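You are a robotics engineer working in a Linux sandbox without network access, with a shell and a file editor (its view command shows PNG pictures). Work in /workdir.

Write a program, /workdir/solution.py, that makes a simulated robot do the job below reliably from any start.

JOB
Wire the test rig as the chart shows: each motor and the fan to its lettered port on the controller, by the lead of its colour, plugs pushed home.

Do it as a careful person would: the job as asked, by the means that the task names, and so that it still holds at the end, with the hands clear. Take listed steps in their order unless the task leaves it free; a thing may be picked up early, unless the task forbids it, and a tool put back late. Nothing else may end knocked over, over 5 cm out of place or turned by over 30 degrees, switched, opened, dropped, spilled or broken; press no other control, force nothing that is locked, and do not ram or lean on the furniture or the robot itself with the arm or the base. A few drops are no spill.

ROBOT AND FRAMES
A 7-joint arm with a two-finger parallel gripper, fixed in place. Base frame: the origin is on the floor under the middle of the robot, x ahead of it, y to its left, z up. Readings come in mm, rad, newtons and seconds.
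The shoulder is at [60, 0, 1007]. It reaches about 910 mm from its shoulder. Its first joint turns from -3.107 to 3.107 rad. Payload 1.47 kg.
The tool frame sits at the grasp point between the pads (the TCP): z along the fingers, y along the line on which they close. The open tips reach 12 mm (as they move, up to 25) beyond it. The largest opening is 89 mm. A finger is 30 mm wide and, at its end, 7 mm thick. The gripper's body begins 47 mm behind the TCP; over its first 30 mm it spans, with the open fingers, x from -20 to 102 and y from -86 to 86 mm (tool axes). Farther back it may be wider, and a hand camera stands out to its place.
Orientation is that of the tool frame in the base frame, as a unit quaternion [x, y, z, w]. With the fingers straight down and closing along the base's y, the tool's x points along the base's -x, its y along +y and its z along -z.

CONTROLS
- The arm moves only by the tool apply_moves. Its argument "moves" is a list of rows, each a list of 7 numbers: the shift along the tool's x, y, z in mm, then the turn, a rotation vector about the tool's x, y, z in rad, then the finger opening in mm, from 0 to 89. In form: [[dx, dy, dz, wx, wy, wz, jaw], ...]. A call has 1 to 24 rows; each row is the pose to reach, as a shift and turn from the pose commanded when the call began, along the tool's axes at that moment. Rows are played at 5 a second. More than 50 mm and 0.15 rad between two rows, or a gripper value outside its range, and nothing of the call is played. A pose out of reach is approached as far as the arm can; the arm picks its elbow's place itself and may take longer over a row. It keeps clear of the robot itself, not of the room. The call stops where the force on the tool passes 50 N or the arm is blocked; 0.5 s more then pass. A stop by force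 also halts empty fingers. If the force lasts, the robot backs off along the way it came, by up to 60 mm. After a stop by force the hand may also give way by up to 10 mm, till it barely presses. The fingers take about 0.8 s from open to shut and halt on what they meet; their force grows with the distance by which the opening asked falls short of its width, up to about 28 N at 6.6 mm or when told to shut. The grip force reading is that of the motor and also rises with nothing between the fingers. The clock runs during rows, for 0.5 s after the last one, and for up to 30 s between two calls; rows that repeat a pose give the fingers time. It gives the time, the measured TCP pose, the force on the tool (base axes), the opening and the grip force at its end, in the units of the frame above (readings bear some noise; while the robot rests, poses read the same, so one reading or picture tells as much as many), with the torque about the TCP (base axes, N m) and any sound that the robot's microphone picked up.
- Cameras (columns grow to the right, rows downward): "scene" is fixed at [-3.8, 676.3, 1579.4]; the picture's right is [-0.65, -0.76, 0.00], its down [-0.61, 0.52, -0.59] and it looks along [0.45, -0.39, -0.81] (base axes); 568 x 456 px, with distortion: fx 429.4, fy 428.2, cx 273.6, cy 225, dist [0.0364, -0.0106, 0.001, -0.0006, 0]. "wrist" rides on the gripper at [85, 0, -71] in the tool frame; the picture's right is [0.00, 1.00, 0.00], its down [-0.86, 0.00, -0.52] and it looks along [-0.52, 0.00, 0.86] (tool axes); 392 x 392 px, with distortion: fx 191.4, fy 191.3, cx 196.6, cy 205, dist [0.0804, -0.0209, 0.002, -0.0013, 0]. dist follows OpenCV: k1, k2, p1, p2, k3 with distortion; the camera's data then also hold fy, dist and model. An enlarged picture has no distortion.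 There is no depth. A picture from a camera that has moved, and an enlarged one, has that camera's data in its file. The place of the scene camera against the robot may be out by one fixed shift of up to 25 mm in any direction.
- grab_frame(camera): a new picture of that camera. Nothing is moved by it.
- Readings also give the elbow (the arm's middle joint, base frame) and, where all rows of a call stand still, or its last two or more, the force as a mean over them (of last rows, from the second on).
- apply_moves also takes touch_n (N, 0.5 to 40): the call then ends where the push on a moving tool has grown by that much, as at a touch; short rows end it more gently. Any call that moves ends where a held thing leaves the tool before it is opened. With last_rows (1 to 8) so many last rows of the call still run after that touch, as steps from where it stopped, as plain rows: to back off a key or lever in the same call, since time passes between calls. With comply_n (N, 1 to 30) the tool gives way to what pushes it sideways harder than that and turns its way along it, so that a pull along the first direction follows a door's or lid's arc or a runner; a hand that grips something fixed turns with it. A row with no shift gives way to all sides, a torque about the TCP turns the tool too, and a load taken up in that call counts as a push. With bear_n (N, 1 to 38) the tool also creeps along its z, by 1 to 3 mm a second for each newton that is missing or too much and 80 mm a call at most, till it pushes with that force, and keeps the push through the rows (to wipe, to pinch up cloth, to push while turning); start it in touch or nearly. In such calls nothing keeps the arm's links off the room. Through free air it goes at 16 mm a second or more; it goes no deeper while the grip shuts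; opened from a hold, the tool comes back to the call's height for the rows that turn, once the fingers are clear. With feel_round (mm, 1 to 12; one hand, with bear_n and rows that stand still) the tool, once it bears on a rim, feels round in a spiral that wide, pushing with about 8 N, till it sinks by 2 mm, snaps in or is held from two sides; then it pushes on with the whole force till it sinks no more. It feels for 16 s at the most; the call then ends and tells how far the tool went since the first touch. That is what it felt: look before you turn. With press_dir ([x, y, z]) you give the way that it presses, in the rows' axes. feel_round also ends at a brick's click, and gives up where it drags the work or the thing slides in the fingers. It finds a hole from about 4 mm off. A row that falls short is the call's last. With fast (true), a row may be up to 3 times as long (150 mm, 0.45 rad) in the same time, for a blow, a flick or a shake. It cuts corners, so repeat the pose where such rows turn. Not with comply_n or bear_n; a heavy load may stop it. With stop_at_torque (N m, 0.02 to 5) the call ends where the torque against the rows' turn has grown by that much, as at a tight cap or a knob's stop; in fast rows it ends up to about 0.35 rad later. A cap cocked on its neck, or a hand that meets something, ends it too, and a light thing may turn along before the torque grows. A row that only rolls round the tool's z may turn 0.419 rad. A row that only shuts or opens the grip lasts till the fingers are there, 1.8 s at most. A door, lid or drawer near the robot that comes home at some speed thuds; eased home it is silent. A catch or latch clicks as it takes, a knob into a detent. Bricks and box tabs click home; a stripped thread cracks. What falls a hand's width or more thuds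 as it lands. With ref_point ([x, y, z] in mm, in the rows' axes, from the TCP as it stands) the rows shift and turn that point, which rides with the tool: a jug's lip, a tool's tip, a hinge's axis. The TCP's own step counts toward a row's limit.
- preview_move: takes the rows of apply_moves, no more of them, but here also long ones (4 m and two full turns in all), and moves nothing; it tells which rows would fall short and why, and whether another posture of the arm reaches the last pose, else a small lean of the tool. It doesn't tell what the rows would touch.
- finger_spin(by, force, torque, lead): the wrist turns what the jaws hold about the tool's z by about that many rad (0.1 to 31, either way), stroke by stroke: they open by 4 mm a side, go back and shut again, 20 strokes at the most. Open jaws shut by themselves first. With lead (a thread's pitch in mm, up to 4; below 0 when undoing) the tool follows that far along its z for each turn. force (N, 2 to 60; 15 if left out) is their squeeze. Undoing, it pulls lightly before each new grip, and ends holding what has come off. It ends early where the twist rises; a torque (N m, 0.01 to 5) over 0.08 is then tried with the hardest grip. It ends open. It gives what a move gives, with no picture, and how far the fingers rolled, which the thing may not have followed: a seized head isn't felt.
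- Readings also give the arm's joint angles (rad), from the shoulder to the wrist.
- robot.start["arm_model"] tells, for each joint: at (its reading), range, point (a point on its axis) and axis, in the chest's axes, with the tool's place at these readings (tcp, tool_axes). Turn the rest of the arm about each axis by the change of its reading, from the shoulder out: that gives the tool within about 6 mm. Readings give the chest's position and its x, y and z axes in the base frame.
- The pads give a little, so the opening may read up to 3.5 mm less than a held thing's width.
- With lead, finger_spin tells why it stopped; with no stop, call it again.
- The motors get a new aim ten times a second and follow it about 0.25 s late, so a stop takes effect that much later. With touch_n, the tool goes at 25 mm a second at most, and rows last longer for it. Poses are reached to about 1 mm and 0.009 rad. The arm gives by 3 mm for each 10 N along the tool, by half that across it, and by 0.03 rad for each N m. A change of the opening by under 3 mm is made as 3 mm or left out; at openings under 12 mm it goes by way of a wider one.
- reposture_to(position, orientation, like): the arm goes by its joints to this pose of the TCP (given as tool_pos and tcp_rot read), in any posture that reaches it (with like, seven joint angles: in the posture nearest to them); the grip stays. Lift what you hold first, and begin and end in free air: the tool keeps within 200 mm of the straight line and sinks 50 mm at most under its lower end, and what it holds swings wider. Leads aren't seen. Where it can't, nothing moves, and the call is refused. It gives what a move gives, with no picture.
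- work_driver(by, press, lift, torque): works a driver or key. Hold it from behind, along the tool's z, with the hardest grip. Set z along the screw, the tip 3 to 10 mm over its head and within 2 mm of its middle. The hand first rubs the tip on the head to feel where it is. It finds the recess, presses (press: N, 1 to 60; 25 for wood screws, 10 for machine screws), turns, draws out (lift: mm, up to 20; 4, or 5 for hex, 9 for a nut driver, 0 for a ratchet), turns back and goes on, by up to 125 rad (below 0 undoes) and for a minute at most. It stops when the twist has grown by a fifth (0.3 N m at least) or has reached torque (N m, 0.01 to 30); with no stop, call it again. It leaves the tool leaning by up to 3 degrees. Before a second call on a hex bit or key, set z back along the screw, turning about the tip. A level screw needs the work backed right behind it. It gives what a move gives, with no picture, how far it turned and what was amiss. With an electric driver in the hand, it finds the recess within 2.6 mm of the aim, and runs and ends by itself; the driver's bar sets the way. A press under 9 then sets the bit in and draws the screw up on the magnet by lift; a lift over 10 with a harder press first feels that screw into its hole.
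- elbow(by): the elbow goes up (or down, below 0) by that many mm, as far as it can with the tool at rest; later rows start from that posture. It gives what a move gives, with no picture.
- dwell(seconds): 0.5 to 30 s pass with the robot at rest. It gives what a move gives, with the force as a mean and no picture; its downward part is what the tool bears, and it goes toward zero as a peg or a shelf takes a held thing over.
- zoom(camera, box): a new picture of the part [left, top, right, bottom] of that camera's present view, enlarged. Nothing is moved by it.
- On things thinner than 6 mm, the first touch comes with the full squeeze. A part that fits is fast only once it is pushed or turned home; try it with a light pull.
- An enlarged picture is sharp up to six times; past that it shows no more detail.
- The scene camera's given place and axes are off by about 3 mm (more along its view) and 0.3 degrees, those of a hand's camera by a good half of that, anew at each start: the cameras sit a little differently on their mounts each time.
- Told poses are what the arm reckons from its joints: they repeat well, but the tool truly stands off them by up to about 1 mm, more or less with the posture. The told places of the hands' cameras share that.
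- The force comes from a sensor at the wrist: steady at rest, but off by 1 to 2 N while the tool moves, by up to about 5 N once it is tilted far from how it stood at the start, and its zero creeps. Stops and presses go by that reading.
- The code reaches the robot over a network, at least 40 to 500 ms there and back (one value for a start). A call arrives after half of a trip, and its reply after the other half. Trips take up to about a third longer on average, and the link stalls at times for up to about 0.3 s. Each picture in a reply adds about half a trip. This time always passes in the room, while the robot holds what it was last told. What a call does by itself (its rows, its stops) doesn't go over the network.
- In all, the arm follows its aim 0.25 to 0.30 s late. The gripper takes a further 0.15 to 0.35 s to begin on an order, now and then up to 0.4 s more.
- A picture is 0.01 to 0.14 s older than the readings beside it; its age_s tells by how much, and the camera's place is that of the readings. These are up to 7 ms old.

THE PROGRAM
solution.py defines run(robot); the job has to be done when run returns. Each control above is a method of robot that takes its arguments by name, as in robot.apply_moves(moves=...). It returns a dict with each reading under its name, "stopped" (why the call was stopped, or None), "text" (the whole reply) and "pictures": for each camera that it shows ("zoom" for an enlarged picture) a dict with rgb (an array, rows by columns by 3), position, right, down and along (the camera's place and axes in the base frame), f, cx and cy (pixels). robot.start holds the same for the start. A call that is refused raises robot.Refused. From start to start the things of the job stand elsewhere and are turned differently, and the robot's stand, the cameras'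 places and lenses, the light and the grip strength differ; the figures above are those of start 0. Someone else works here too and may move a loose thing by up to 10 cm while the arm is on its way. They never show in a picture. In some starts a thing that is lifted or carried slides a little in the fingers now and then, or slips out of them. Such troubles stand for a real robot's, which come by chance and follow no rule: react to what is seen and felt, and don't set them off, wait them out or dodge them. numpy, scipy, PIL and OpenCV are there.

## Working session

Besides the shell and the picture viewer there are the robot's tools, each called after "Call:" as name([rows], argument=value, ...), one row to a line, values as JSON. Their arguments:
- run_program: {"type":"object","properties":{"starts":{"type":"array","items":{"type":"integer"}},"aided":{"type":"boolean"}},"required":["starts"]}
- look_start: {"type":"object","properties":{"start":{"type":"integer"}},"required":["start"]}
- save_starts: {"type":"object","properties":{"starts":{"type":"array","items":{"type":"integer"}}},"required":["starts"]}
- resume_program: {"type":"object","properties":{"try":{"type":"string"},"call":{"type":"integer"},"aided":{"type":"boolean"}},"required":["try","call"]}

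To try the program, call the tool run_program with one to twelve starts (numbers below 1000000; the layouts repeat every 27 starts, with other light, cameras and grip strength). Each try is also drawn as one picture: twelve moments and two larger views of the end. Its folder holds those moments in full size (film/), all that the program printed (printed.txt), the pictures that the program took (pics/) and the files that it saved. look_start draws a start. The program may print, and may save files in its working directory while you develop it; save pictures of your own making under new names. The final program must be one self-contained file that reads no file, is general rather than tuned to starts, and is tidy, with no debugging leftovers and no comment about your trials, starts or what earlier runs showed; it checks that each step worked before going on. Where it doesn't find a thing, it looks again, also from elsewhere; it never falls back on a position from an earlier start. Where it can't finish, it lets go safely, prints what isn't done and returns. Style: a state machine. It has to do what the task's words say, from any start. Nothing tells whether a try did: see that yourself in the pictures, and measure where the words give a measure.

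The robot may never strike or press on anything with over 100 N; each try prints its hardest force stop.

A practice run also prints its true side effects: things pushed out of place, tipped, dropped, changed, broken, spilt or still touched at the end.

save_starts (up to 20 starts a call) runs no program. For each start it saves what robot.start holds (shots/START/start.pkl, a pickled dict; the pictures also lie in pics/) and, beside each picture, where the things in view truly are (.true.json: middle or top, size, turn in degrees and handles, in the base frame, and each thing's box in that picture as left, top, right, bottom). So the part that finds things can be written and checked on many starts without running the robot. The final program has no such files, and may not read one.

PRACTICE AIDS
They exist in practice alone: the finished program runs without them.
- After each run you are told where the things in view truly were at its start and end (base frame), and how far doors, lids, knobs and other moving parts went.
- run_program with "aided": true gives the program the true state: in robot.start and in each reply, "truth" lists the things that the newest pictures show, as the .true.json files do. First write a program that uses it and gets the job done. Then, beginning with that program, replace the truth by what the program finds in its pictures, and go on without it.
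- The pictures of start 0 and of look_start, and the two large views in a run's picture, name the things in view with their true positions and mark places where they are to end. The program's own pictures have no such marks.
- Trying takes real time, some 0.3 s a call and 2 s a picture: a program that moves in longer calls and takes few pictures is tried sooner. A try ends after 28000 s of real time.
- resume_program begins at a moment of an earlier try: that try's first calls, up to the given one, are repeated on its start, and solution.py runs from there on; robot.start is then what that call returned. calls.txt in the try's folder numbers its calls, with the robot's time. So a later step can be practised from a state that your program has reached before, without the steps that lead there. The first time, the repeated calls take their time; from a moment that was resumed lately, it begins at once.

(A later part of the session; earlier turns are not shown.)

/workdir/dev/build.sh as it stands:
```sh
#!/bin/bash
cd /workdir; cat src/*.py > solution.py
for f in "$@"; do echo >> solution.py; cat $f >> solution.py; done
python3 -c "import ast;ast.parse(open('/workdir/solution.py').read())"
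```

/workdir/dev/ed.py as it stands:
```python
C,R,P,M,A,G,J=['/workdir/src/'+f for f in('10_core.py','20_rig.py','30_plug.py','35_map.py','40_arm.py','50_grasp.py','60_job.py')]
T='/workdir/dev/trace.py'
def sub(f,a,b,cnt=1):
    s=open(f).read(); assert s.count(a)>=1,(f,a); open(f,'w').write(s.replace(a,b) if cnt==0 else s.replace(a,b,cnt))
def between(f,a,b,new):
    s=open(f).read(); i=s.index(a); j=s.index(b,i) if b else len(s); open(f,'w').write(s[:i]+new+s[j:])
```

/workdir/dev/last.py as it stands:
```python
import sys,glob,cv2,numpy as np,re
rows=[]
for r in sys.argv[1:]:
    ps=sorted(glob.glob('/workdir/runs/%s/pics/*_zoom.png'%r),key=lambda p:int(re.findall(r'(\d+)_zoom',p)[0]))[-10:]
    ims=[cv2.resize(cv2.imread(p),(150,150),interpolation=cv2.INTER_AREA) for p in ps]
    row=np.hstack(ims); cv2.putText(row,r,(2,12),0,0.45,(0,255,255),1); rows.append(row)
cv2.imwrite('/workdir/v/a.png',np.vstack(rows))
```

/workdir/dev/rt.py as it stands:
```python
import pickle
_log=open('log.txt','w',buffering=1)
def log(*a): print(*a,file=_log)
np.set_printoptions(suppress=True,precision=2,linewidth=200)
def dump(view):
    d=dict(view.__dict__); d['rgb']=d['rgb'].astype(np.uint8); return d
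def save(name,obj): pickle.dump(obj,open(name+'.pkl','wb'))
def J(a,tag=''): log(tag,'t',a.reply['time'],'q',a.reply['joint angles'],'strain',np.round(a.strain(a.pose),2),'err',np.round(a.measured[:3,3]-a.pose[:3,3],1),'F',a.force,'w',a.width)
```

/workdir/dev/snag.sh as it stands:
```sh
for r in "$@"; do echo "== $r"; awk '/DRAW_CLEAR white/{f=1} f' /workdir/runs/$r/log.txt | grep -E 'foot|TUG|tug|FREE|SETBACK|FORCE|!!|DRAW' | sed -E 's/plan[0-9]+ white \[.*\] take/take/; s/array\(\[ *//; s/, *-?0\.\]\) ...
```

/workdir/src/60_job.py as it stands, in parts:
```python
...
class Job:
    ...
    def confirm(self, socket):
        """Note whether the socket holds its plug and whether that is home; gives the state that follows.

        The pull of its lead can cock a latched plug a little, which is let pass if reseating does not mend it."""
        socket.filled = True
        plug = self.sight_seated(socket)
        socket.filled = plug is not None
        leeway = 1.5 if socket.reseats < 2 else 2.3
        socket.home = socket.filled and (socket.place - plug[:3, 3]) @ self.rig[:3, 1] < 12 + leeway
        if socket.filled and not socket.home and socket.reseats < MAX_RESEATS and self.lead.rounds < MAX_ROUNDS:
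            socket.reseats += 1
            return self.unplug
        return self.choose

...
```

Call:
run_program(starts=[860,887,914,941,968,995])

```text
start 860: the program ran to its end; ended at 1039 s after 634 calls; force stops 0; side effects: none; picture: runs/060_start860/film.png
truly, at the start (base frame, mm): red lead middle [307.0, 341.0, 743.0]; red plug middle [108.0, 503.0, 746.0], turned 50.0 degrees; red plug middle [508.0, 182.0, 746.0], turned -128.0 degrees; green lead middle [158.0, 459.0, 743.0]; green plug middle [4.0, 550.0, 746.0], turned 59.0 degrees; green plug middle [312.0, 367.0, 746.0], turned -121.0 degrees; blue lead middle [533.0, 109.0, 743.0]; blue plug middle [408.0, 237.0, 746.0], turned 46.0 degrees; blue plug middle [652.0, -25.0, 746.0], turned -141.0 degrees; yellow lead middle [539.0, 398.0, 743.0]; yellow plug middle [346.0, 567.0, 746.0], turned 49.0 degrees; yellow plug middle [732.0, 229.0, 746.0], turned -131.0 degrees; white lead middle [603.0, 407.0, 744.0]; white plug middle [424.0, 623.0, 747.0], turned 47.0 degrees; white plug middle [786.0, 194.0, 746.0], turned -139.0 degrees
truly, at the end (base frame, mm): red lead middle [261.0, 307.0, 755.0]; red plug middle [448.0, 271.0, 780.0], turned -45.0 degrees; red plug middle [225.0, 493.0, 780.0], turned -44.0 degrees; green lead middle [262.0, 332.0, 759.0]; green plug middle [285.0, 434.0, 780.0], turned -46.0 degrees; green plug middle [363.0, 356.0, 780.0], turned -45.0 degrees; blue lead middle [455.0, 138.0, 760.0]; blue plug middle [554.0, 164.0, 780.0], turned -44.0 degrees; blue plug middle [476.0, 243.0, 780.0], turned -46.0 degrees; yellow lead middle [427.0, 140.0, 754.0]; yellow plug middle [391.0, 327.0, 780.0], turned -44.0 degrees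; yellow plug middle [613.0, 105.0, 780.0], turned -46.0 degrees; white lead middle [487.0, 78.0, 755.0]; white plug middle [678.0, 41.0, 780.0], turned -45.0 degrees; white plug middle [419.0, 298.0, 780.0], turned -43.0 degrees
Setback in pick: the plug does not show between the fingers

start 887: the program ran to its end; ended at 936 s after 574 calls; force stops 0; side effects: none; picture: runs/060_start887/film.png
truly, at the start (base frame, mm): red lead middle [307.0, 341.0, 743.0]; red plug middle [108.0, 503.0, 746.0], turned 50.0 degrees; red plug middle [508.0, 182.0, 746.0], turned -128.0 degrees; green lead middle [158.0, 459.0, 743.0]; green plug middle [4.0, 550.0, 746.0], turned 59.0 degrees; green plug middle [312.0, 367.0, 746.0], turned -121.0 degrees; blue lead middle [533.0, 109.0, 743.0]; blue plug middle [408.0, 237.0, 746.0], turned 46.0 degrees; blue plug middle [652.0, -25.0, 746.0], turned -141.0 degrees; yellow lead middle [539.0, 398.0, 743.0]; yellow plug middle [346.0, 567.0, 746.0], turned 49.0 degrees; yellow plug middle [732.0, 229.0, 746.0], turned -131.0 degrees; white lead middle [603.0, 407.0, 744.0]; white plug middle [424.0, 623.0, 747.0], turned 47.0 degrees; white plug middle [786.0, 194.0, 746.0], turned -139.0 degrees
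truly, at the end (base frame, mm): red lead middle [261.0, 307.0, 754.0]; red plug middle [447.0, 271.0, 780.0], turned -46.0 degrees; red plug middle [225.0, 493.0, 780.0], turned -44.0 degrees; green lead middle [262.0, 331.0, 758.0]; green plug middle [283.0, 434.0, 779.0], turned -49.0 degrees; green plug middle [363.0, 356.0, 780.0], turned -45.0 degrees; blue lead middle [453.0, 135.0, 762.0]; blue plug middle [476.0, 242.0, 781.0], turned -45.0 degrees; blue plug middle [554.0, 165.0, 780.0], turned -45.0 degrees; yellow lead middle [425.0, 143.0, 756.0]; yellow plug middle [391.0, 327.0, 780.0], turned -44.0 degrees; yellow plug middle [614.0, 105.0, 780.0], turned -45.0 degrees; white lead middle [481.0, 92.0, 754.0]; white plug middle [678.0, 41.0, 780.0], turned -45.0 degrees; white plug middle [420.0, 299.0, 780.0], turned -45.0 degrees

start 914: the program ran to its end; ended at 1013 s after 629 calls; force stops 0; side effects: none; picture: runs/060_start914/film.png
truly, at the start (base frame, mm): red lead middle [307.0, 341.0, 743.0]; red plug middle [108.0, 503.0, 746.0], turned 50.0 degrees; red plug middle [508.0, 182.0, 746.0], turned -128.0 degrees; green lead middle [158.0, 459.0, 743.0]; green plug middle [4.0, 550.0, 746.0], turned 59.0 degrees; green plug middle [312.0, 367.0, 746.0], turned -121.0 degrees; blue lead middle [533.0, 109.0, 743.0]; blue plug middle [408.0, 237.0, 746.0], turned 46.0 degrees; blue plug middle [652.0, -25.0, 746.0], turned -141.0 degrees; yellow lead middle [539.0, 398.0, 743.0]; yellow plug middle [346.0, 567.0, 746.0], turned 49.0 degrees; yellow plug middle [732.0, 229.0, 746.0], turned -131.0 degrees; white lead middle [603.0, 407.0, 744.0]; white plug middle [424.0, 623.0, 747.0], turned 47.0 degrees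; white plug middle [786.0, 194.0, 746.0], turned -139.0 degrees
truly, at the end (base frame, mm): red lead middle [261.0, 308.0, 753.0]; red plug middle [448.0, 271.0, 780.0], turned -45.0 degrees; red plug middle [225.0, 493.0, 779.0], turned -44.0 degrees; green lead middle [264.0, 325.0, 779.0]; green plug middle [285.0, 434.0, 780.0], turned -45.0 degrees; green plug middle [363.0, 355.0, 780.0], turned -44.0 degrees; blue lead middle [454.0, 139.0, 758.0]; blue plug middle [554.0, 165.0, 780.0], turned -45.0 degrees; blue plug middle [476.0, 242.0, 780.0], turned -45.0 degrees; yellow lead middle [425.0, 145.0, 754.0]; yellow plug middle [391.0, 327.0, 780.0], turned -45.0 degrees; yellow plug middle [614.0, 105.0, 780.0], turned -45.0 degrees; white lead middle [493.0, 91.0, 753.0]; white plug middle [678.0, 41.0, 781.0], turned -45.0 degrees; white plug middle [420.0, 299.0, 780.0], turned -45.0 degrees

start 941: the program ran to its end; ended at 945 s after 592 calls; force stops 0; side effects: none; picture: runs/060_start941/film.png
truly, at the start (base frame, mm): red lead middle [307.0, 341.0, 743.0]; red plug middle [108.0, 503.0, 746.0], turned 50.0 degrees; red plug middle [508.0, 182.0, 746.0], turned -128.0 degrees; green lead middle [158.0, 459.0, 743.0]; green plug middle [4.0, 550.0, 746.0], turned 59.0 degrees; green plug middle [312.0, 367.0, 746.0], turned -121.0 degrees; blue lead middle [533.0, 109.0, 743.0]; blue plug middle [408.0, 237.0, 746.0], turned 46.0 degrees; blue plug middle [652.0, -25.0, 746.0], turned -141.0 degrees; yellow lead middle [539.0, 398.0, 743.0]; yellow plug middle [346.0, 567.0, 746.0], turned 49.0 degrees; yellow plug middle [732.0, 229.0, 746.0], turned -131.0 degrees; white lead middle [603.0, 407.0,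 744.0]; white plug middle [424.0, 623.0, 747.0], turned 47.0 degrees; white plug middle [786.0, 194.0, 746.0], turned -139.0 degrees
truly, at the end (base frame, mm): red lead middle [263.0, 306.0, 752.0]; red plug middle [225.0, 493.0, 780.0], turned -44.0 degrees; red plug middle [448.0, 271.0, 780.0], turned -45.0 degrees; green lead middle [263.0, 331.0, 759.0]; green plug middle [285.0, 434.0, 780.0], turned -46.0 degrees; green plug middle [363.0, 356.0, 780.0], turned -45.0 degrees; blue lead middle [454.0, 139.0, 759.0]; blue plug middle [554.0, 165.0, 780.0], turned -44.0 degrees; blue plug middle [476.0, 242.0, 780.0], turned -46.0 degrees; yellow lead middle [424.0, 144.0, 755.0]; yellow plug middle [391.0, 327.0, 780.0], turned -45.0 degrees; yellow plug middle [614.0, 105.0, 780.0], turned -45.0 degrees; white lead middle [492.0, 94.0, 754.0]; white plug middle [678.0, 41.0, 780.0], turned -45.0 degrees; white plug middle [419.0, 299.0, 780.0], turned -45.0 degrees

start 968: the program ran to its end; ended at 1037 s after 602 calls; force stops 0; side effects: none; picture: runs/060_start968/film.png
truly, at the start (base frame, mm): red lead middle [307.0, 341.0, 743.0]; red plug middle [108.0, 503.0, 746.0], turned 50.0 degrees; red plug middle [508.0, 182.0, 746.0], turned -128.0 degrees; green lead middle [158.0, 459.0, 743.0]; green plug middle [4.0, 550.0, 746.0], turned 59.0 degrees; green plug middle [312.0, 367.0, 746.0], turned -121.0 degrees; blue lead middle [533.0, 109.0, 743.0]; blue plug middle [408.0, 237.0, 746.0], turned 46.0 degrees; blue plug middle [652.0, -25.0, 746.0], turned -141.0 degrees; yellow lead middle [539.0, 398.0, 743.0]; yellow plug middle [346.0, 567.0, 746.0], turned 49.0 degrees; yellow plug middle [732.0, 229.0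, 746.0], turned -131.0 degrees; white lead middle [603.0, 407.0, 744.0]; white plug middle [424.0, 623.0, 747.0], turned 47.0 degrees; white plug middle [786.0, 194.0, 746.0], turned -139.0 degrees; wiring chart middle [707.0, 507.0, 873.0], turned -32.0 degrees
truly, at the end (base frame, mm): red lead middle [262.0, 308.0, 754.0]; red plug middle [448.0, 271.0, 780.0], turned -45.0 degrees; red plug middle [225.0, 493.0, 780.0], turned -44.0 degrees; green lead middle [263.0, 326.0, 777.0]; green plug middle [285.0, 433.0, 780.0], turned -45.0 degrees; green plug middle [363.0, 356.0, 780.0], turned -45.0 degrees; blue lead middle [454.0, 139.0, 759.0]; blue plug middle [554.0, 165.0, 780.0], turned -45.0 degrees; blue plug middle [476.0, 243.0, 780.0], turned -46.0 degrees; yellow lead middle [424.0, 145.0, 755.0]; yellow plug middle [391.0, 327.0, 780.0], turned -44.0 degrees; yellow plug middle [614.0, 105.0, 780.0], turned -45.0 degrees; white lead middle [467.0, 95.0, 754.0]; white plug middle [420.0, 299.0, 780.0], turned -45.0 degrees; white plug middle [678.0, 41.0, 780.0], turned -45.0 degrees

start 995: the program ran to its end; ended at 1280 s after 686 calls; force stops 0; side effects: none; picture: runs/060_start995/film.png
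truly, at the start (base frame, mm): red lead middle [307.0, 341.0, 743.0]; red plug middle [108.0, 503.0, 746.0], turned 50.0 degrees; red plug middle [508.0, 182.0, 746.0], turned -128.0 degrees; green lead middle [158.0, 459.0, 743.0]; green plug middle [4.0, 550.0, 746.0], turned 59.0 degrees; green plug middle [312.0, 367.0, 746.0], turned -121.0 degrees; blue lead middle [533.0, 109.0, 743.0]; blue plug middle [408.0, 237.0, 746.0], turned 46.0 degrees; blue plug middle [652.0, -25.0, 746.0], turned -141.0 degrees; yellow lead middle [539.0, 398.0, 743.0]; yellow plug middle [346.0, 567.0, 746.0], turned 49.0 degrees; yellow plug middle [732.0, 229.0, 746.0], turned -131.0 degrees; white lead middle [603.0, 407.0, 744.0]; white plug middle [424.0, 623.0, 747.0], turned 47.0 degrees; white plug middle [786.0, 194.0, 746.0], turned -139.0 degrees
truly, at the end (base frame, mm): red lead middle [256.0, 329.0, 754.0]; red plug middle [447.0, 271.0, 780.0], turned -46.0 degrees; red plug middle [225.0, 494.0, 781.0], turned -45.0 degrees; green lead middle [281.0, 325.0, 764.0]; green plug middle [363.0, 356.0, 780.0], turned -45.0 degrees; green plug middle [285.0, 434.0, 780.0], turned -45.0 degrees; blue lead middle [456.0, 137.0, 759.0]; blue plug middle [554.0, 164.0, 781.0], turned -44.0 degrees; blue plug middle [476.0, 242.0, 780.0], turned -45.0 degrees; yellow lead middle [425.0, 145.0, 756.0]; yellow plug middle [391.0, 327.0, 780.0], turned -44.0 degrees; yellow plug middle [614.0, 104.0, 780.0], turned -45.0 degrees; white lead middle [466.0, 96.0, 754.0]; white plug middle [420.0, 299.0, 780.0], turned -45.0 degrees; white plug middle [678.0, 41.0, 780.0], turned -45.0 degrees
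```

```bash
cd /workdir; dev/snag.sh $(cd runs; ls -d 060_*) | cut -c1-400; grep seat runs/060_start887/log.txt | tail -10 | cut -c1-60; python3 - <<'E'
import glob,re,numpy as np
rows=[]
for f in sorted(glob.glob('/workdir/runs/0[456]*/log.txt')):
    t=open(f).read()
    if 'FINISH' not in t or 'CHECK' not in t: continue
    t=t[t.rindex('CHECK'):]
    for m in re.finditer(r'seat (\S+) \((\S+) (\S+) (\S+) h(\S+) u(\S+) r\S+\) moved \[ *(\S+)',t):
        rows.append((f.split('/')[3],float(m[2]),14.5-float(m[7]),float(m[5])-90,float(m[1])))
d=np.array([r[2] for r in rows]); print(len(d),np.percentile(d,[1,10,50,90,97,99,100]))
for r in rows:
    if r[2]>12.6 or abs(r[3])>3: print(r[0],'%.0f %.1f %.0f %.2f'%r[1:])
E
```

```text
== 060_start860
648 DRAW_CLEAR white; foot (-163., 160., 17); foot (-179., 188., 13); foot (-120., 203., 13); take (-212.0 228.0 6.0 h168 u0 r0) cost 0.4 firm to 0 TUG;725 TUG white; foot (-145., 185., 14);
== 060_start887
613 DRAW_CLEAR white; foot (-168., 169., 14); foot (-176., 188., 12); foot (-123., 201., 12); take (-222.0 178.0 6.0 h-168 u0 r0) cost 0.0 firm to 0 TUG;693 TUG white; foot (-144., 46., 42); foot (-277., 151., 23); foot (-121., 187., 24);
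== 060_start914
706 DRAW_CLEAR white; foot (-164., 157., 16); foot (-181., 190., 12); foot (-123., 202., 13); take (-202.0 254.0 6.0 h156 u0 r0) cost 9.0 weak to 0 TUG;785 TUG white; foot (-121., 90., 24); foot (-183., 191., 10); foot (-121., 204., 11);
== 060_start941
590 DRAW_CLEAR white; foot (-164., 157., 16); foot (-180., 190., 12); foot (-124., 203., 13); take (-216.0 224.0 6.0 h168 u0 r0) cost 0.0 firm to 0 TUG;667 TUG white; foot (-131., 156., 18); foot (-153., 196., 12);
== 060_start968
750 DRAW_CLEAR white; foot (-163., 158., 16); foot (-179., 190., 12); foot (-119., 203., 13); take (-216.0 222.0 6.0 h168 u0 r0) cost 0.0 firm to 0 TUG;833 TUG white; foot (-140., 212., 10);
== 060_start995
882 DRAW_CLEAR white; foot (-166., 160., 16); foot (-182., 195., 12); foot (-125., 208., 12); take (-196.0 268.0 6.0 h150 u0 r0) cost 11.1 weak to 0 TUG;980 TUG white; foot (-76., 93., 28); foot (-172., 196., 12); foot (-123., 205., 13);
   fit076 seat 0.95 (-274.4 -11.5 40.6 h90 u-0 r0) moved [ 3
   fit077 seat 0.83 (-191.1 -12.9 39.7 h86 u-0 r-0) moved [1
   fit078 seat 0.82 (-79.8 -12.2 40.2 h90 u-0 r-0) moved [2.
   fit079 seat 0.90 (-40.1 -12.1 40.2 h90 u-0 r0) moved [2.3
   fit080 seat 0.90 (-0.1 -12.3 40.7 h90 u-0 r0) moved [ 2.4
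   fit081 seat 0.87 (39.6 -12.1 40.2 h90 u-0 r0) moved [2.4 
   fit082 seat 0.82 (79.7 -12.2 40.8 h90 u-0 r-0) moved [2.6
   fit083 seat 0.97 (190.1 -11.3 40.0 h90 u-0 r-0) moved [2.
   fit084 seat 0.97 (275.0 -11.8 40.2 h90 u-0 r0) moved [ 2.
   fit085 seat 0.90 (364.8 -12.2 40.5 h90 u-0 r-0) moved [2.
689 [11.388 11.6   12.    12.3   12.5   13.1   13.5  ]
041_start85 -40 13.2 0 0.82
041_start85 40 13.1 0 0.74
041_start98 40 13.3 -1 0.89
047_start105 0 13.1 1 0.97
049_start107 275 12.8 -1 0.95
049_start108 79 12.7 0 1.00
049_start111 365 12.8 0 0.90
056_start374 79 13.0 -4 0.81
056_start482 40 13.2 0 0.69
057_start536 40 13.5 0 0.72
057_start644 -80 12.7 0 0.82
057_start644 190 13.3 1 1.00
057_start644 275 12.8 -2 0.99
057_start644 364 13.3 -3 0.90
060_start860 1 13.1 3 1.00
060_start887 -191 13.0 -4 0.83
```

```bash
cd /workdir; python3 - <<'E'
exec(open('/workdir/dev/ed.py').read())
sub(J,'leeway = 1.5 if socket.reseats < 2 else 2.3','leeway = (0.75, 1.5, 2.3)[min(socket.reseats, 2)]')
E
dev/build.sh dev/rt.py dev/trace.py
```

```text
(no output)
```

Call:
run_program(starts=[887,374,145,147,149,151,153,154,156,157])

```text
start 887: the program ran to its end; ended at 1361 s after 805 calls; force stops 0; side effects: none; picture: runs/061_start887/film.png
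truly, at the start (base frame, mm): red lead middle [307.0, 341.0, 743.0]; red plug middle [108.0, 503.0, 746.0], turned 50.0 degrees; red plug middle [508.0, 182.0, 746.0], turned -128.0 degrees; green lead middle [158.0, 459.0, 743.0]; green plug middle [4.0, 550.0, 746.0], turned 59.0 degrees; green plug middle [312.0, 367.0, 746.0], turned -121.0 degrees; blue lead middle [533.0, 109.0, 743.0]; blue plug middle [408.0, 237.0, 746.0], turned 46.0 degrees; blue plug middle [652.0, -25.0, 746.0], turned -141.0 degrees; yellow lead middle [539.0, 398.0, 743.0]; yellow plug middle [346.0, 567.0, 746.0], turned 49.0 degrees; yellow plug middle [732.0, 229.0, 746.0], turned -131.0 degrees; white lead middle [603.0, 407.0, 744.0]; white plug middle [424.0, 623.0, 747.0], turned 47.0 degrees; white plug middle [786.0, 194.0, 746.0], turned -139.0 degrees
truly, at the end (base frame, mm): red lead middle [261.0, 307.0, 754.0]; red plug middle [447.0, 271.0, 780.0], turned -46.0 degrees; red plug middle [225.0, 493.0, 780.0], turned -44.0 degrees; green lead middle [263.0, 329.0, 760.0]; green plug middle [285.0, 434.0, 780.0], turned -46.0 degrees; green plug middle [363.0, 355.0, 780.0], turned -45.0 degrees; blue lead middle [454.0, 134.0, 760.0]; blue plug middle [476.0, 243.0, 780.0], turned -46.0 degrees; blue plug middle [554.0, 165.0, 780.0], turned -45.0 degrees; yellow lead middle [424.0, 144.0, 756.0]; yellow plug middle [391.0, 327.0, 780.0], turned -44.0 degrees; yellow plug middle [613.0, 105.0, 780.0], turned -46.0 degrees; white lead middle [489.0, 91.0, 754.0]; white plug middle [678.0, 41.0, 780.0], turned -45.0 degrees; white plug middle [420.0, 299.0, 780.0], turned -45.0 degrees
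Setback in pick: the plug does not show between the fingers
Setback in put_down: stopped in row 1: the held thing left the tool; the commanded pose is now the measured one

start 374: the program ran to its end; ended at 1131 s after 676 calls; force stops 0; side effects: none; picture: runs/061_start374/film.png
truly, at the start (base frame, mm): red lead middle [307.0, 341.0, 743.0]; red plug middle [108.0, 503.0, 746.0], turned 50.0 degrees; red plug middle [508.0, 182.0, 746.0], turned -128.0 degrees; green lead middle [158.0, 459.0, 743.0]; green plug middle [4.0, 550.0, 746.0], turned 59.0 degrees; green plug middle [312.0, 367.0, 746.0], turned -121.0 degrees; blue lead middle [533.0, 109.0, 743.0]; blue plug middle [408.0, 237.0, 746.0], turned 46.0 degrees; blue plug middle [652.0, -25.0, 746.0], turned -141.0 degrees; yellow lead middle [539.0, 398.0, 743.0]; yellow plug middle [346.0, 567.0, 746.0], turned 49.0 degrees; yellow plug middle [732.0, 229.0, 746.0], turned -131.0 degrees; white lead middle [603.0, 407.0, 744.0]; white plug middle [424.0, 623.0, 747.0], turned 47.0 degrees; white plug middle [786.0, 194.0, 746.0], turned -139.0 degrees
truly, at the end (base frame, mm): red lead middle [262.0, 308.0, 754.0]; red plug middle [448.0, 271.0, 780.0], turned -45.0 degrees; red plug middle [225.0, 493.0, 780.0], turned -45.0 degrees; green lead middle [262.0, 327.0, 767.0]; green plug middle [285.0, 433.0, 780.0], turned -46.0 degrees; green plug middle [363.0, 355.0, 780.0], turned -45.0 degrees; blue lead middle [455.0, 138.0, 758.0]; blue plug middle [554.0, 165.0, 780.0], turned -45.0 degrees; blue plug middle [476.0, 242.0, 780.0], turned -45.0 degrees; yellow lead middle [424.0, 145.0, 755.0]; yellow plug middle [391.0, 327.0, 780.0], turned -44.0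 degrees; yellow plug middle [614.0, 105.0, 780.0], turned -46.0 degrees; white lead middle [469.0, 104.0, 752.0]; white plug middle [678.0, 41.0, 780.0], turned -45.0 degrees; white plug middle [420.0, 299.0, 780.0], turned -45.0 degrees
Setback in pick: the plug is not where it was
Setback in pick: the plug is not where it was
Setback in pick: the plug is not where it was

start 145: the program ran to its end; ended at 894 s after 482 calls; force stops 0; side effects: none; picture: runs/061_start145/film.png
truly, at the start (base frame, mm): red lead middle [564.0, -81.0, 742.0]; red plug middle [567.0, 174.0, 746.0], turned 2.0 degrees; red plug middle [567.0, -337.0, 746.0], turned 180.0 degrees; green lead middle [550.0, 139.0, 744.0]; green plug middle [494.0, 309.0, 746.0], turned 15.0 degrees; green plug middle [606.0, -30.0, 746.0], turned -164.0 degrees; blue lead middle [524.0, -341.0, 743.0]; blue plug middle [508.0, -163.0, 746.0], turned 5.0 degrees; blue plug middle [541.0, -519.0, 746.0], turned -175.0 degrees; yellow lead middle [738.0, -38.0, 743.0]; yellow plug middle [756.0, 218.0, 746.0], turned -4.0 degrees; yellow plug middle [720.0, -294.0, 746.0], turned 176.0 degrees; white lead middle [777.0, -164.0, 742.0]; white plug middle [777.0, 118.0, 746.0], turned 0.0 degrees; white plug middle [776.0, -446.0, 746.0], turned 180.0 degrees
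truly, at the end (base frame, mm): red lead middle [522.0, 6.0, 753.0]; red plug middle [608.0, 190.0, 780.0], turned -89.0 degrees; red plug middle [608.0, -125.0, 780.0], turned -90.0 degrees; green lead middle [516.0, 48.0, 761.0]; green plug middle [608.0, -5.0, 780.0], turned -90.0 degrees; green plug middle [607.0, 105.0, 780.0], turned -89.0 degrees; blue lead middle [519.0, -206.0, 760.0]; blue plug middle [608.0, -165.0, 780.0], turned -91.0 degrees; blue plug middle [608.0, -275.0, 780.0], turned -90.0 degrees; yellow lead middle [503.0, -205.0, 755.0]; yellow plug middle [608.0, -45.0, 780.0], turned -89.0 degrees; yellow plug middle [608.0, -360.0, 781.0], turned -90.0 degrees; white lead middle [503.0, -252.0, 756.0]; white plug middle [608.0, -85.0, 781.0], turned -90.0 degrees; white plug middle [608.0, -450.0, 780.0], turned -90.0 degrees

start 147: the program ran to its end; ended at 763 s after 534 calls; force stops 0; side effects: none; picture: runs/061_start147/film.png
truly, at the start (base frame, mm): red lead middle [542.0, 35.0, 742.0]; red plug middle [575.0, 290.0, 746.0], turned -7.0 degrees; red plug middle [515.0, -219.0, 746.0], turned 180.0 degrees; green lead middle [537.0, 75.0, 744.0]; green plug middle [480.0, 245.0, 746.0], turned 17.0 degrees; green plug middle [587.0, -96.0, 746.0], turned -171.0 degrees; blue lead middle [477.0, -281.0, 743.0]; blue plug middle [456.0, -103.0, 746.0], turned 7.0 degrees; blue plug middle [500.0, -458.0, 746.0], turned -173.0 degrees; yellow lead middle [774.0, -158.0, 743.0]; yellow plug middle [721.0, 88.0, 746.0], turned 4.0 degrees; yellow plug middle [813.0, -404.0, 746.0], turned 176.0 degrees; white lead middle [745.0, 20.0, 742.0]; white plug middle [703.0, 299.0, 746.0], turned 8.0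 degrees; white plug middle [771.0, -260.0, 746.0], turned -179.0 degrees
truly, at the end (base frame, mm): red lead middle [501.0, 34.0, 755.0]; red plug middle [608.0, 190.0, 780.0], turned -89.0 degrees; green lead middle [516.0, 49.0, 761.0]; green plug middle [607.0, -5.0, 781.0], turned -91.0 degrees; green plug middle [608.0, 105.0, 780.0], turned -91.0 degrees; blue lead middle [517.0, -221.0, 765.0]; blue plug middle [608.0, -165.0, 780.0], turned -90.0 degrees; blue plug middle [608.0, -275.0, 780.0], turned -90.0 degrees; yellow lead middle [503.0, -196.0, 757.0]; yellow plug middle [608.0, -45.0, 781.0], turned -89.0 degrees; yellow plug middle [608.0, -360.0, 780.0], turned -90.0 degrees; white lead middle [502.0, -252.0, 758.0]; white plug middle [608.0, -450.0, 781.0], turned -90.0 degrees

start 149: the program ran to its end; ended at 727 s after 496 calls; force stops 0; side effects: none; picture: runs/061_start149/film.png
truly, at the start (base frame, mm): red lead middle [474.0, 10.0, 742.0]; red plug middle [480.0, 266.0, 746.0], turned -1.0 degrees; red plug middle [469.0, -247.0, 746.0], turned 179.0 degrees; green lead middle [447.0, 168.0, 743.0]; green plug middle [486.0, 343.0, 746.0], turned -13.0 degrees; green plug middle [407.0, -7.0, 746.0], turned 167.0 degrees; blue lead middle [442.0, -197.0, 743.0]; blue plug middle [453.0, -19.0, 746.0], turned -3.0 degrees; blue plug middle [432.0, -376.0, 746.0], turned 177.0 degrees; yellow lead middle [705.0, 10.0, 743.0]; yellow plug middle [748.0, 262.0, 746.0], turned -9.0 degrees; yellow plug middle [671.0, -243.0, 746.0], turned 174.0 degrees; white lead middle [702.0, -14.0, 742.0]; white plug middle [665.0, 265.0, 746.0], turned 9.0 degrees; white plug middle [737.0, -294.0, 746.0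], turned -177.0 degrees; folded green t-shirt middle [572.0, 590.0, 771.0], turned -89.0 degrees
truly, at the end (base frame, mm): red lead middle [452.0, 86.0, 753.0]; red plug middle [558.0, 240.0, 781.0], turned -89.0 degrees; red plug middle [558.0, -75.0, 780.0], turned -90.0 degrees; green lead middle [467.0, 97.0, 763.0]; green plug middle [558.0, 155.0, 780.0], turned -90.0 degrees; green plug middle [558.0, 45.0, 780.0], turned -88.0 degrees; blue lead middle [465.0, -173.0, 762.0]; blue plug middle [558.0, -114.0, 780.0], turned -91.0 degrees; blue plug middle [558.0, -225.0, 780.0], turned -90.0 degrees; yellow lead middle [450.0, -153.0, 755.0]; yellow plug middle [558.0, 5.0, 780.0], turned -90.0 degrees; yellow plug middle [558.0, -310.0, 780.0], turned -90.0 degrees; white lead middle [444.0, -219.0, 756.0]; white plug middle [559.0, -400.0, 780.0], turned -90.0 degrees; white plug middle [558.0, -35.0, 780.0], turned -90.0 degrees

start 151: the program ran to its end; ended at 742 s after 501 calls; force stops 0; side effects: none; picture: runs/061_start151/film.png
truly, at the start (base frame, mm): red lead middle [430.0, -90.0, 742.0]; red plug middle [453.0, 165.0, 746.0], turned -5.0 degrees; red plug middle [406.0, -345.0, 746.0], turned 175.0 degrees; green lead middle [410.0, 73.0, 743.0]; green plug middle [413.0, 252.0, 746.0], turned -1.0 degrees; green plug middle [406.0, -106.0, 746.0], turned 179.0 degrees; blue lead middle [322.0, -349.0, 743.0]; blue plug middle [343.0, -171.0, 746.0], turned -7.0 degrees; blue plug middle [301.0, -526.0, 746.0], turned 173.0 degrees; yellow lead middle [580.0, -182.0, 743.0]; yellow plug middle [597.0, 73.0, 746.0], turned -4.0 degrees; yellow plug middle [563.0, -438.0, 746.0], turned 176.0 degrees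; white lead middle [657.0, -251.0, 742.0]; white plug middle [639.0, 31.0, 746.0], turned 4.0 degrees; white plug middle [675.0, -532.0, 746.0], turned -176.0 degrees; wiring chart middle [797.0, -140.0, 873.0], turned -96.0 degrees
truly, at the end (base frame, mm): red lead middle [367.0, -91.0, 754.0]; red plug middle [458.0, 90.0, 780.0], turned -89.0 degrees; red plug middle [458.0, -225.0, 780.0], turned -90.0 degrees; green lead middle [366.0, -53.0, 761.0]; green plug middle [458.0, -105.0, 780.0], turned -90.0 degrees; green plug middle [458.0, 5.0, 780.0], turned -90.0 degrees; blue lead middle [370.0, -303.0, 760.0]; blue plug middle [458.0, -264.0, 780.0], turned -92.0 degrees; blue plug middle [458.0, -375.0, 780.0], turned -91.0 degrees; yellow lead middle [353.0, -301.0, 755.0]; yellow plug middle [458.0, -145.0, 780.0], turned -89.0 degrees; yellow plug middle [458.0, -460.0, 780.0], turned -90.0 degrees; white lead middle [353.0, -355.0, 755.0]; white plug middle [458.0, -185.0, 780.0], turned -90.0 degrees; white plug middle [459.0, -550.0, 780.0], turned -90.0 degrees

start 153: the program ran to its end; ended at 1168 s after 635 calls; force stops 0; side effects: none; picture: runs/061_start153/film.png
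truly, at the start (base frame, mm): red lead middle [544.0, -95.0, 742.0]; red plug middle [546.0, 161.0, 746.0], turned 0.0 degrees; red plug middle [542.0, -351.0, 746.0], turned 180.0 degrees; green lead middle [480.0, 99.0, 743.0]; green plug middle [490.0, 277.0, 746.0], turned -3.0 degrees; green plug middle [469.0, -80.0, 746.0], turned 177.0 degrees; blue lead middle [501.0, -324.0, 743.0]; blue plug middle [499.0, -145.0, 746.0], turned 1.0 degrees; blue plug middle [503.0, -502.0, 746.0], turned -179.0 degrees; yellow lead middle [754.0, -212.0, 743.0]; yellow plug middle [725.0, 43.0, 746.0], turned 7.0 degrees; yellow plug middle [783.0, -467.0, 746.0], turned -173.0 degrees; white lead middle [797.0, -97.0, 742.0]; white plug middle [768.0, 183.0, 746.0], turned 6.0 degrees; white plug middle [825.0, -378.0, 746.0], turned -174.0 degrees
truly, at the end (base frame, mm): red lead middle [503.0, -14.0, 755.0]; red plug middle [608.0, -175.0, 780.0], turned -91.0 degrees; red plug middle [608.0, 140.0, 781.0], turned -90.0 degrees; green lead middle [517.0, -1.0, 763.0]; green plug middle [608.0, 55.0, 780.0], turned -90.0 degrees; green plug middle [607.0, -55.0, 780.0], turned -89.0 degrees; blue lead middle [515.0, -274.0, 762.0]; blue plug middle [608.0, -215.0, 780.0], turned -91.0 degrees; blue plug middle [608.0, -325.0, 780.0], turned -90.0 degrees; yellow lead middle [503.0, -246.0, 756.0]; yellow plug middle [608.0, -95.0, 780.0], turned -89.0 degrees; yellow plug middle [608.0, -410.0, 780.0], turned -91.0 degrees; white lead middle [504.0, -301.0, 752.0]; white plug middle [608.0, -500.0, 780.0], turned -90.0 degrees; white plug middle [608.0, -135.0, 780.0], turned -90.0 degrees
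Setback in pick: stopped in row 2: the held thing left the tool; the commanded pose is now the measured one
Setback in pick: stopped in row 2: the held thing left the tool; the commanded pose is now the measured one

start 154: the program ran to its end; ended at 706 s after 484 calls; force stops 0; side effects: none; picture: runs/061_start154/film.png
truly, at the start (base frame, mm): red lead middle [590.0, 37.0, 742.0]; red plug middle [623.0, 292.0, 746.0], turned -7.0 degrees; red plug middle [557.0, -217.0, 746.0], turned 173.0 degrees; green lead middle [478.0, 154.0, 743.0]; green plug middle [491.0, 332.0, 746.0], turned -4.0 degrees; green plug middle [464.0, -25.0, 746.0], turned 176.0 degrees; blue lead middle [508.0, -306.0, 743.0]; blue plug middle [474.0, -131.0, 746.0], turned 11.0 degrees; blue plug middle [544.0, -482.0, 746.0], turned -169.0 degrees; yellow lead middle [764.0, -138.0, 743.0]; yellow plug middle [720.0, 114.0, 746.0], turned 10.0 degrees; yellow plug middle [809.0, -391.0, 746.0], turned -170.0 degrees; white lead middle [765.0, 18.0, 742.0]; white plug middle [706.0, 294.0, 746.0], turned 12.0 degrees; white plug middle [824.0, -257.0, 746.0], turned -168.0 degrees
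truly, at the end (base frame, mm): red lead middle [505.0, 42.0, 754.0]; red plug middle [608.0, 190.0, 780.0], turned -90.0 degrees; red plug middle [608.0, -125.0, 780.0], turned -90.0 degrees; green lead middle [517.0, 51.0, 764.0]; green plug middle [608.0, 105.0, 780.0], turned -91.0 degrees; green plug middle [608.0, -5.0, 781.0], turned -90.0 degrees; blue lead middle [519.0, -195.0, 780.0]; blue plug middle [608.0, -165.0, 780.0], turned -90.0 degrees; blue plug middle [607.0, -274.0, 780.0], turned -93.0 degrees; yellow lead middle [505.0, -195.0, 754.0]; yellow plug middle [608.0, -45.0, 780.0], turned -89.0 degrees; yellow plug middle [608.0, -360.0, 780.0], turned -91.0 degrees; white lead middle [504.0, -254.0, 754.0]; white plug middle [608.0, -85.0, 780.0], turned -90.0 degrees; white plug middle [608.0, -450.0, 780.0], turned -90.0 degrees

start 156: the program ran to its end; ended at 660 s after 452 calls; force stops 0; side effects: none; picture: runs/061_start156/film.png
truly, at the start (base frame, mm): red lead middle [391.0, 253.0, 742.0]; red plug middle [218.0, 442.0, 746.0], turned 42.0 degrees; red plug middle [565.0, 64.0, 746.0], turned -138.0 degrees; green lead middle [163.0, 340.0, 743.0]; green plug middle [34.0, 464.0, 746.0], turned 46.0 degrees; green plug middle [292.0, 215.0, 746.0], turned -134.0 degrees; blue lead middle [578.0, 91.0, 743.0]; blue plug middle [460.0, 225.0, 746.0], turned 41.0 degrees; blue plug middle [697.0, -43.0, 746.0], turned -139.0 degrees; yellow lead middle [520.0, 446.0, 743.0]; yellow plug middle [304.0, 581.0, 746.0], turned 54.0 degrees; yellow plug middle [720.0, 292.0, 746.0], turned -139.0 degrees; white lead middle [519.0, 459.0, 742.0]; white plug middle [330.0, 668.0, 746.0], turned 41.0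 degrees; white plug middle [698.0, 242.0, 746.0], turned -139.0 degrees
truly, at the end (base frame, mm): red lead middle [290.0, 302.0, 752.0]; red plug middle [225.0, 493.0, 780.0], turned -45.0 degrees; red plug middle [448.0, 271.0, 780.0], turned -45.0 degrees; green lead middle [261.0, 330.0, 763.0]; green plug middle [285.0, 433.0, 780.0], turned -45.0 degrees; green plug middle [363.0, 355.0, 780.0], turned -45.0 degrees; blue lead middle [445.0, 151.0, 761.0]; blue plug middle [554.0, 165.0, 780.0], turned -45.0 degrees; blue plug middle [476.0, 242.0, 780.0], turned -46.0 degrees; yellow lead middle [437.0, 134.0, 754.0]; yellow plug middle [614.0, 104.0, 781.0], turned -45.0 degrees; yellow plug middle [391.0, 327.0, 780.0], turned -45.0 degrees; white lead middle [463.0, 104.0, 755.0]; white plug middle [420.0, 299.0, 780.0], turned -45.0 degrees; white plug middle [678.0, 41.0, 780.0], turned -45.0 degrees

start 157: the program ran to its end; ended at 652 s after 481 calls; force stops 0; side effects: none; picture: runs/061_start157/film.png
truly, at the start (base frame, mm): red lead middle [382.0, 319.0, 742.0]; red plug middle [224.0, 522.0, 746.0], turned 38.0 degrees; red plug middle [539.0, 117.0, 746.0], turned -142.0 degrees; green lead middle [217.0, 453.0, 743.0]; green plug middle [146.0, 618.0, 746.0], turned 23.0 degrees; green plug middle [288.0, 289.0, 746.0], turned -157.0 degrees; blue lead middle [636.0, 81.0, 743.0]; blue plug middle [511.0, 209.0, 746.0], turned 45.0 degrees; blue plug middle [762.0, -46.0, 746.0], turned -135.0 degrees; yellow lead middle [575.0, 395.0, 743.0]; yellow plug middle [380.0, 561.0, 746.0], turned 50.0 degrees; yellow plug middle [771.0, 229.0, 746.0], turned -130.0 degrees; white lead middle [553.0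, 466.0, 742.0]; white plug middle [328.0, 636.0, 746.0], turned 53.0 degrees; white plug middle [777.0, 295.0, 746.0], turned -127.0 degrees
truly, at the end (base frame, mm): red lead middle [296.0, 342.0, 754.0]; red plug middle [260.0, 529.0, 780.0], turned -44.0 degrees; red plug middle [483.0, 306.0, 780.0], turned -46.0 degrees; green lead middle [296.0, 366.0, 763.0]; green plug middle [320.0, 469.0, 780.0], turned -45.0 degrees; green plug middle [398.0, 391.0, 780.0], turned -44.0 degrees; blue lead middle [488.0, 170.0, 762.0]; blue plug middle [511.0, 278.0, 780.0], turned -46.0 degrees; blue plug middle [589.0, 200.0, 780.0], turned -44.0 degrees; yellow lead middle [465.0, 174.0, 757.0]; yellow plug middle [649.0, 140.0, 780.0], turned -45.0 degrees; yellow plug middle [426.0, 363.0, 780.0], turned -45.0 degrees; white lead middle [497.0, 141.0, 760.0]; white plug middle [455.0, 335.0, 781.0], turned -45.0 degrees; white plug middle [713.0, 77.0, 781.0], turned -45.0 degrees
```

```bash
cd /workdir; grep -c UNPLUG runs/061_*/log.txt | paste -sd' '; dev/snag.sh 061_start887 061_start374 | cut -c1-600; for r in runs/061_*; do grep -B2 UNPLUG $r/log.txt | grep -E 'seat|UNPLUG|plan' | cut -c1-70 | sed "s|^|${r:9} |"; done; grep seat runs/061_start154/log.txt | tail -3 | cut -c1-70; python3 dev/last.py 061_start154 061_start147 061_start887
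```

```text
runs/061_start145/log.txt:0 runs/061_start147/log.txt:0 runs/061_start149/log.txt:0 runs/061_start151/log.txt:2 runs/061_start153/log.txt:0 runs/061_start154/log.txt:1 runs/061_start156/log.txt:0 runs/061_start157/log.txt:0 runs/061_start374/log.txt:1 runs/061_start887/log.txt:2
== 061_start887
604 DRAW_CLEAR white; foot (-165., 156., 16); foot (-181., 190., 12); foot (-122., 203., 13); take (-202.0 250.0 6.0 h162 u0 r0) cost 9.0 weak to 0 TUG;682 TUG white; foot (-106., 157., 19); foot (-129., 201., 13); !! 1004.7 None ['heard: pop']; !! 1233.1 None ['heard: pop'];
== 061_start374
640 DRAW_CLEAR white; foot (-165., 158., 16); foot (-182., 192., 12); foot (-124., 203., 13); take (-218.0 224.0 6.0 h174 u0 r0) cost 0.4 firm to 0 TUG;717 TUG white; foot (-76., 93., 28); foot (-173., 190., 12); foot (-123., 202., 13); SETBACK Setback('the plug is not where it was') ; SETBACK Setback('the plug is not where it was') ; SETBACK Setback('the plug is not where it was') ; !! 1002.1 None ['heard: pop'];
start151    fit062 seat 0.90 (364.7 -12.9 40.5 h90 u-0 r-0) moved [1.4 0.5 0.1]
start151 645 UNPLUG white
start151    fit066 seat 0.91 (364.9 -13.6 40.3 h90 u-0 r0) moved [ 0.7  0.3 -0.
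start151 682 UNPLUG white
start154    fit068 seat 0.87 (40.0 -12.1 40.5 h90 u-0 r0) moved [2.2 0.1 0.7] i
start154    fit069 seat 0.97 (77.6 -14.0 39.7 h82 u-0 r-1) moved [0.5 2.6 0.1] 
start154 657 UNPLUG blue
start374    plan30 white ['(-60.0 -126.0 6.0 h-114 u0 r0)']
start374 990 UNPLUG white
start887 990 UNPLUG white
start887 1218 UNPLUG white
   fit081 seat 0.97 (189.3 -12.3 40.5 h87 u-0 r-0) moved [2.4 0.7 0.6]
   fit082 seat 0.95 (275.3 -11.8 40.0 h89 u-0 r0) moved [ 2.5 -0.3  0.
   fit083 seat 0.89 (364.7 -12.4 40.4 h90 u-0 r0) moved [2.2 0.3 0.6] 
```

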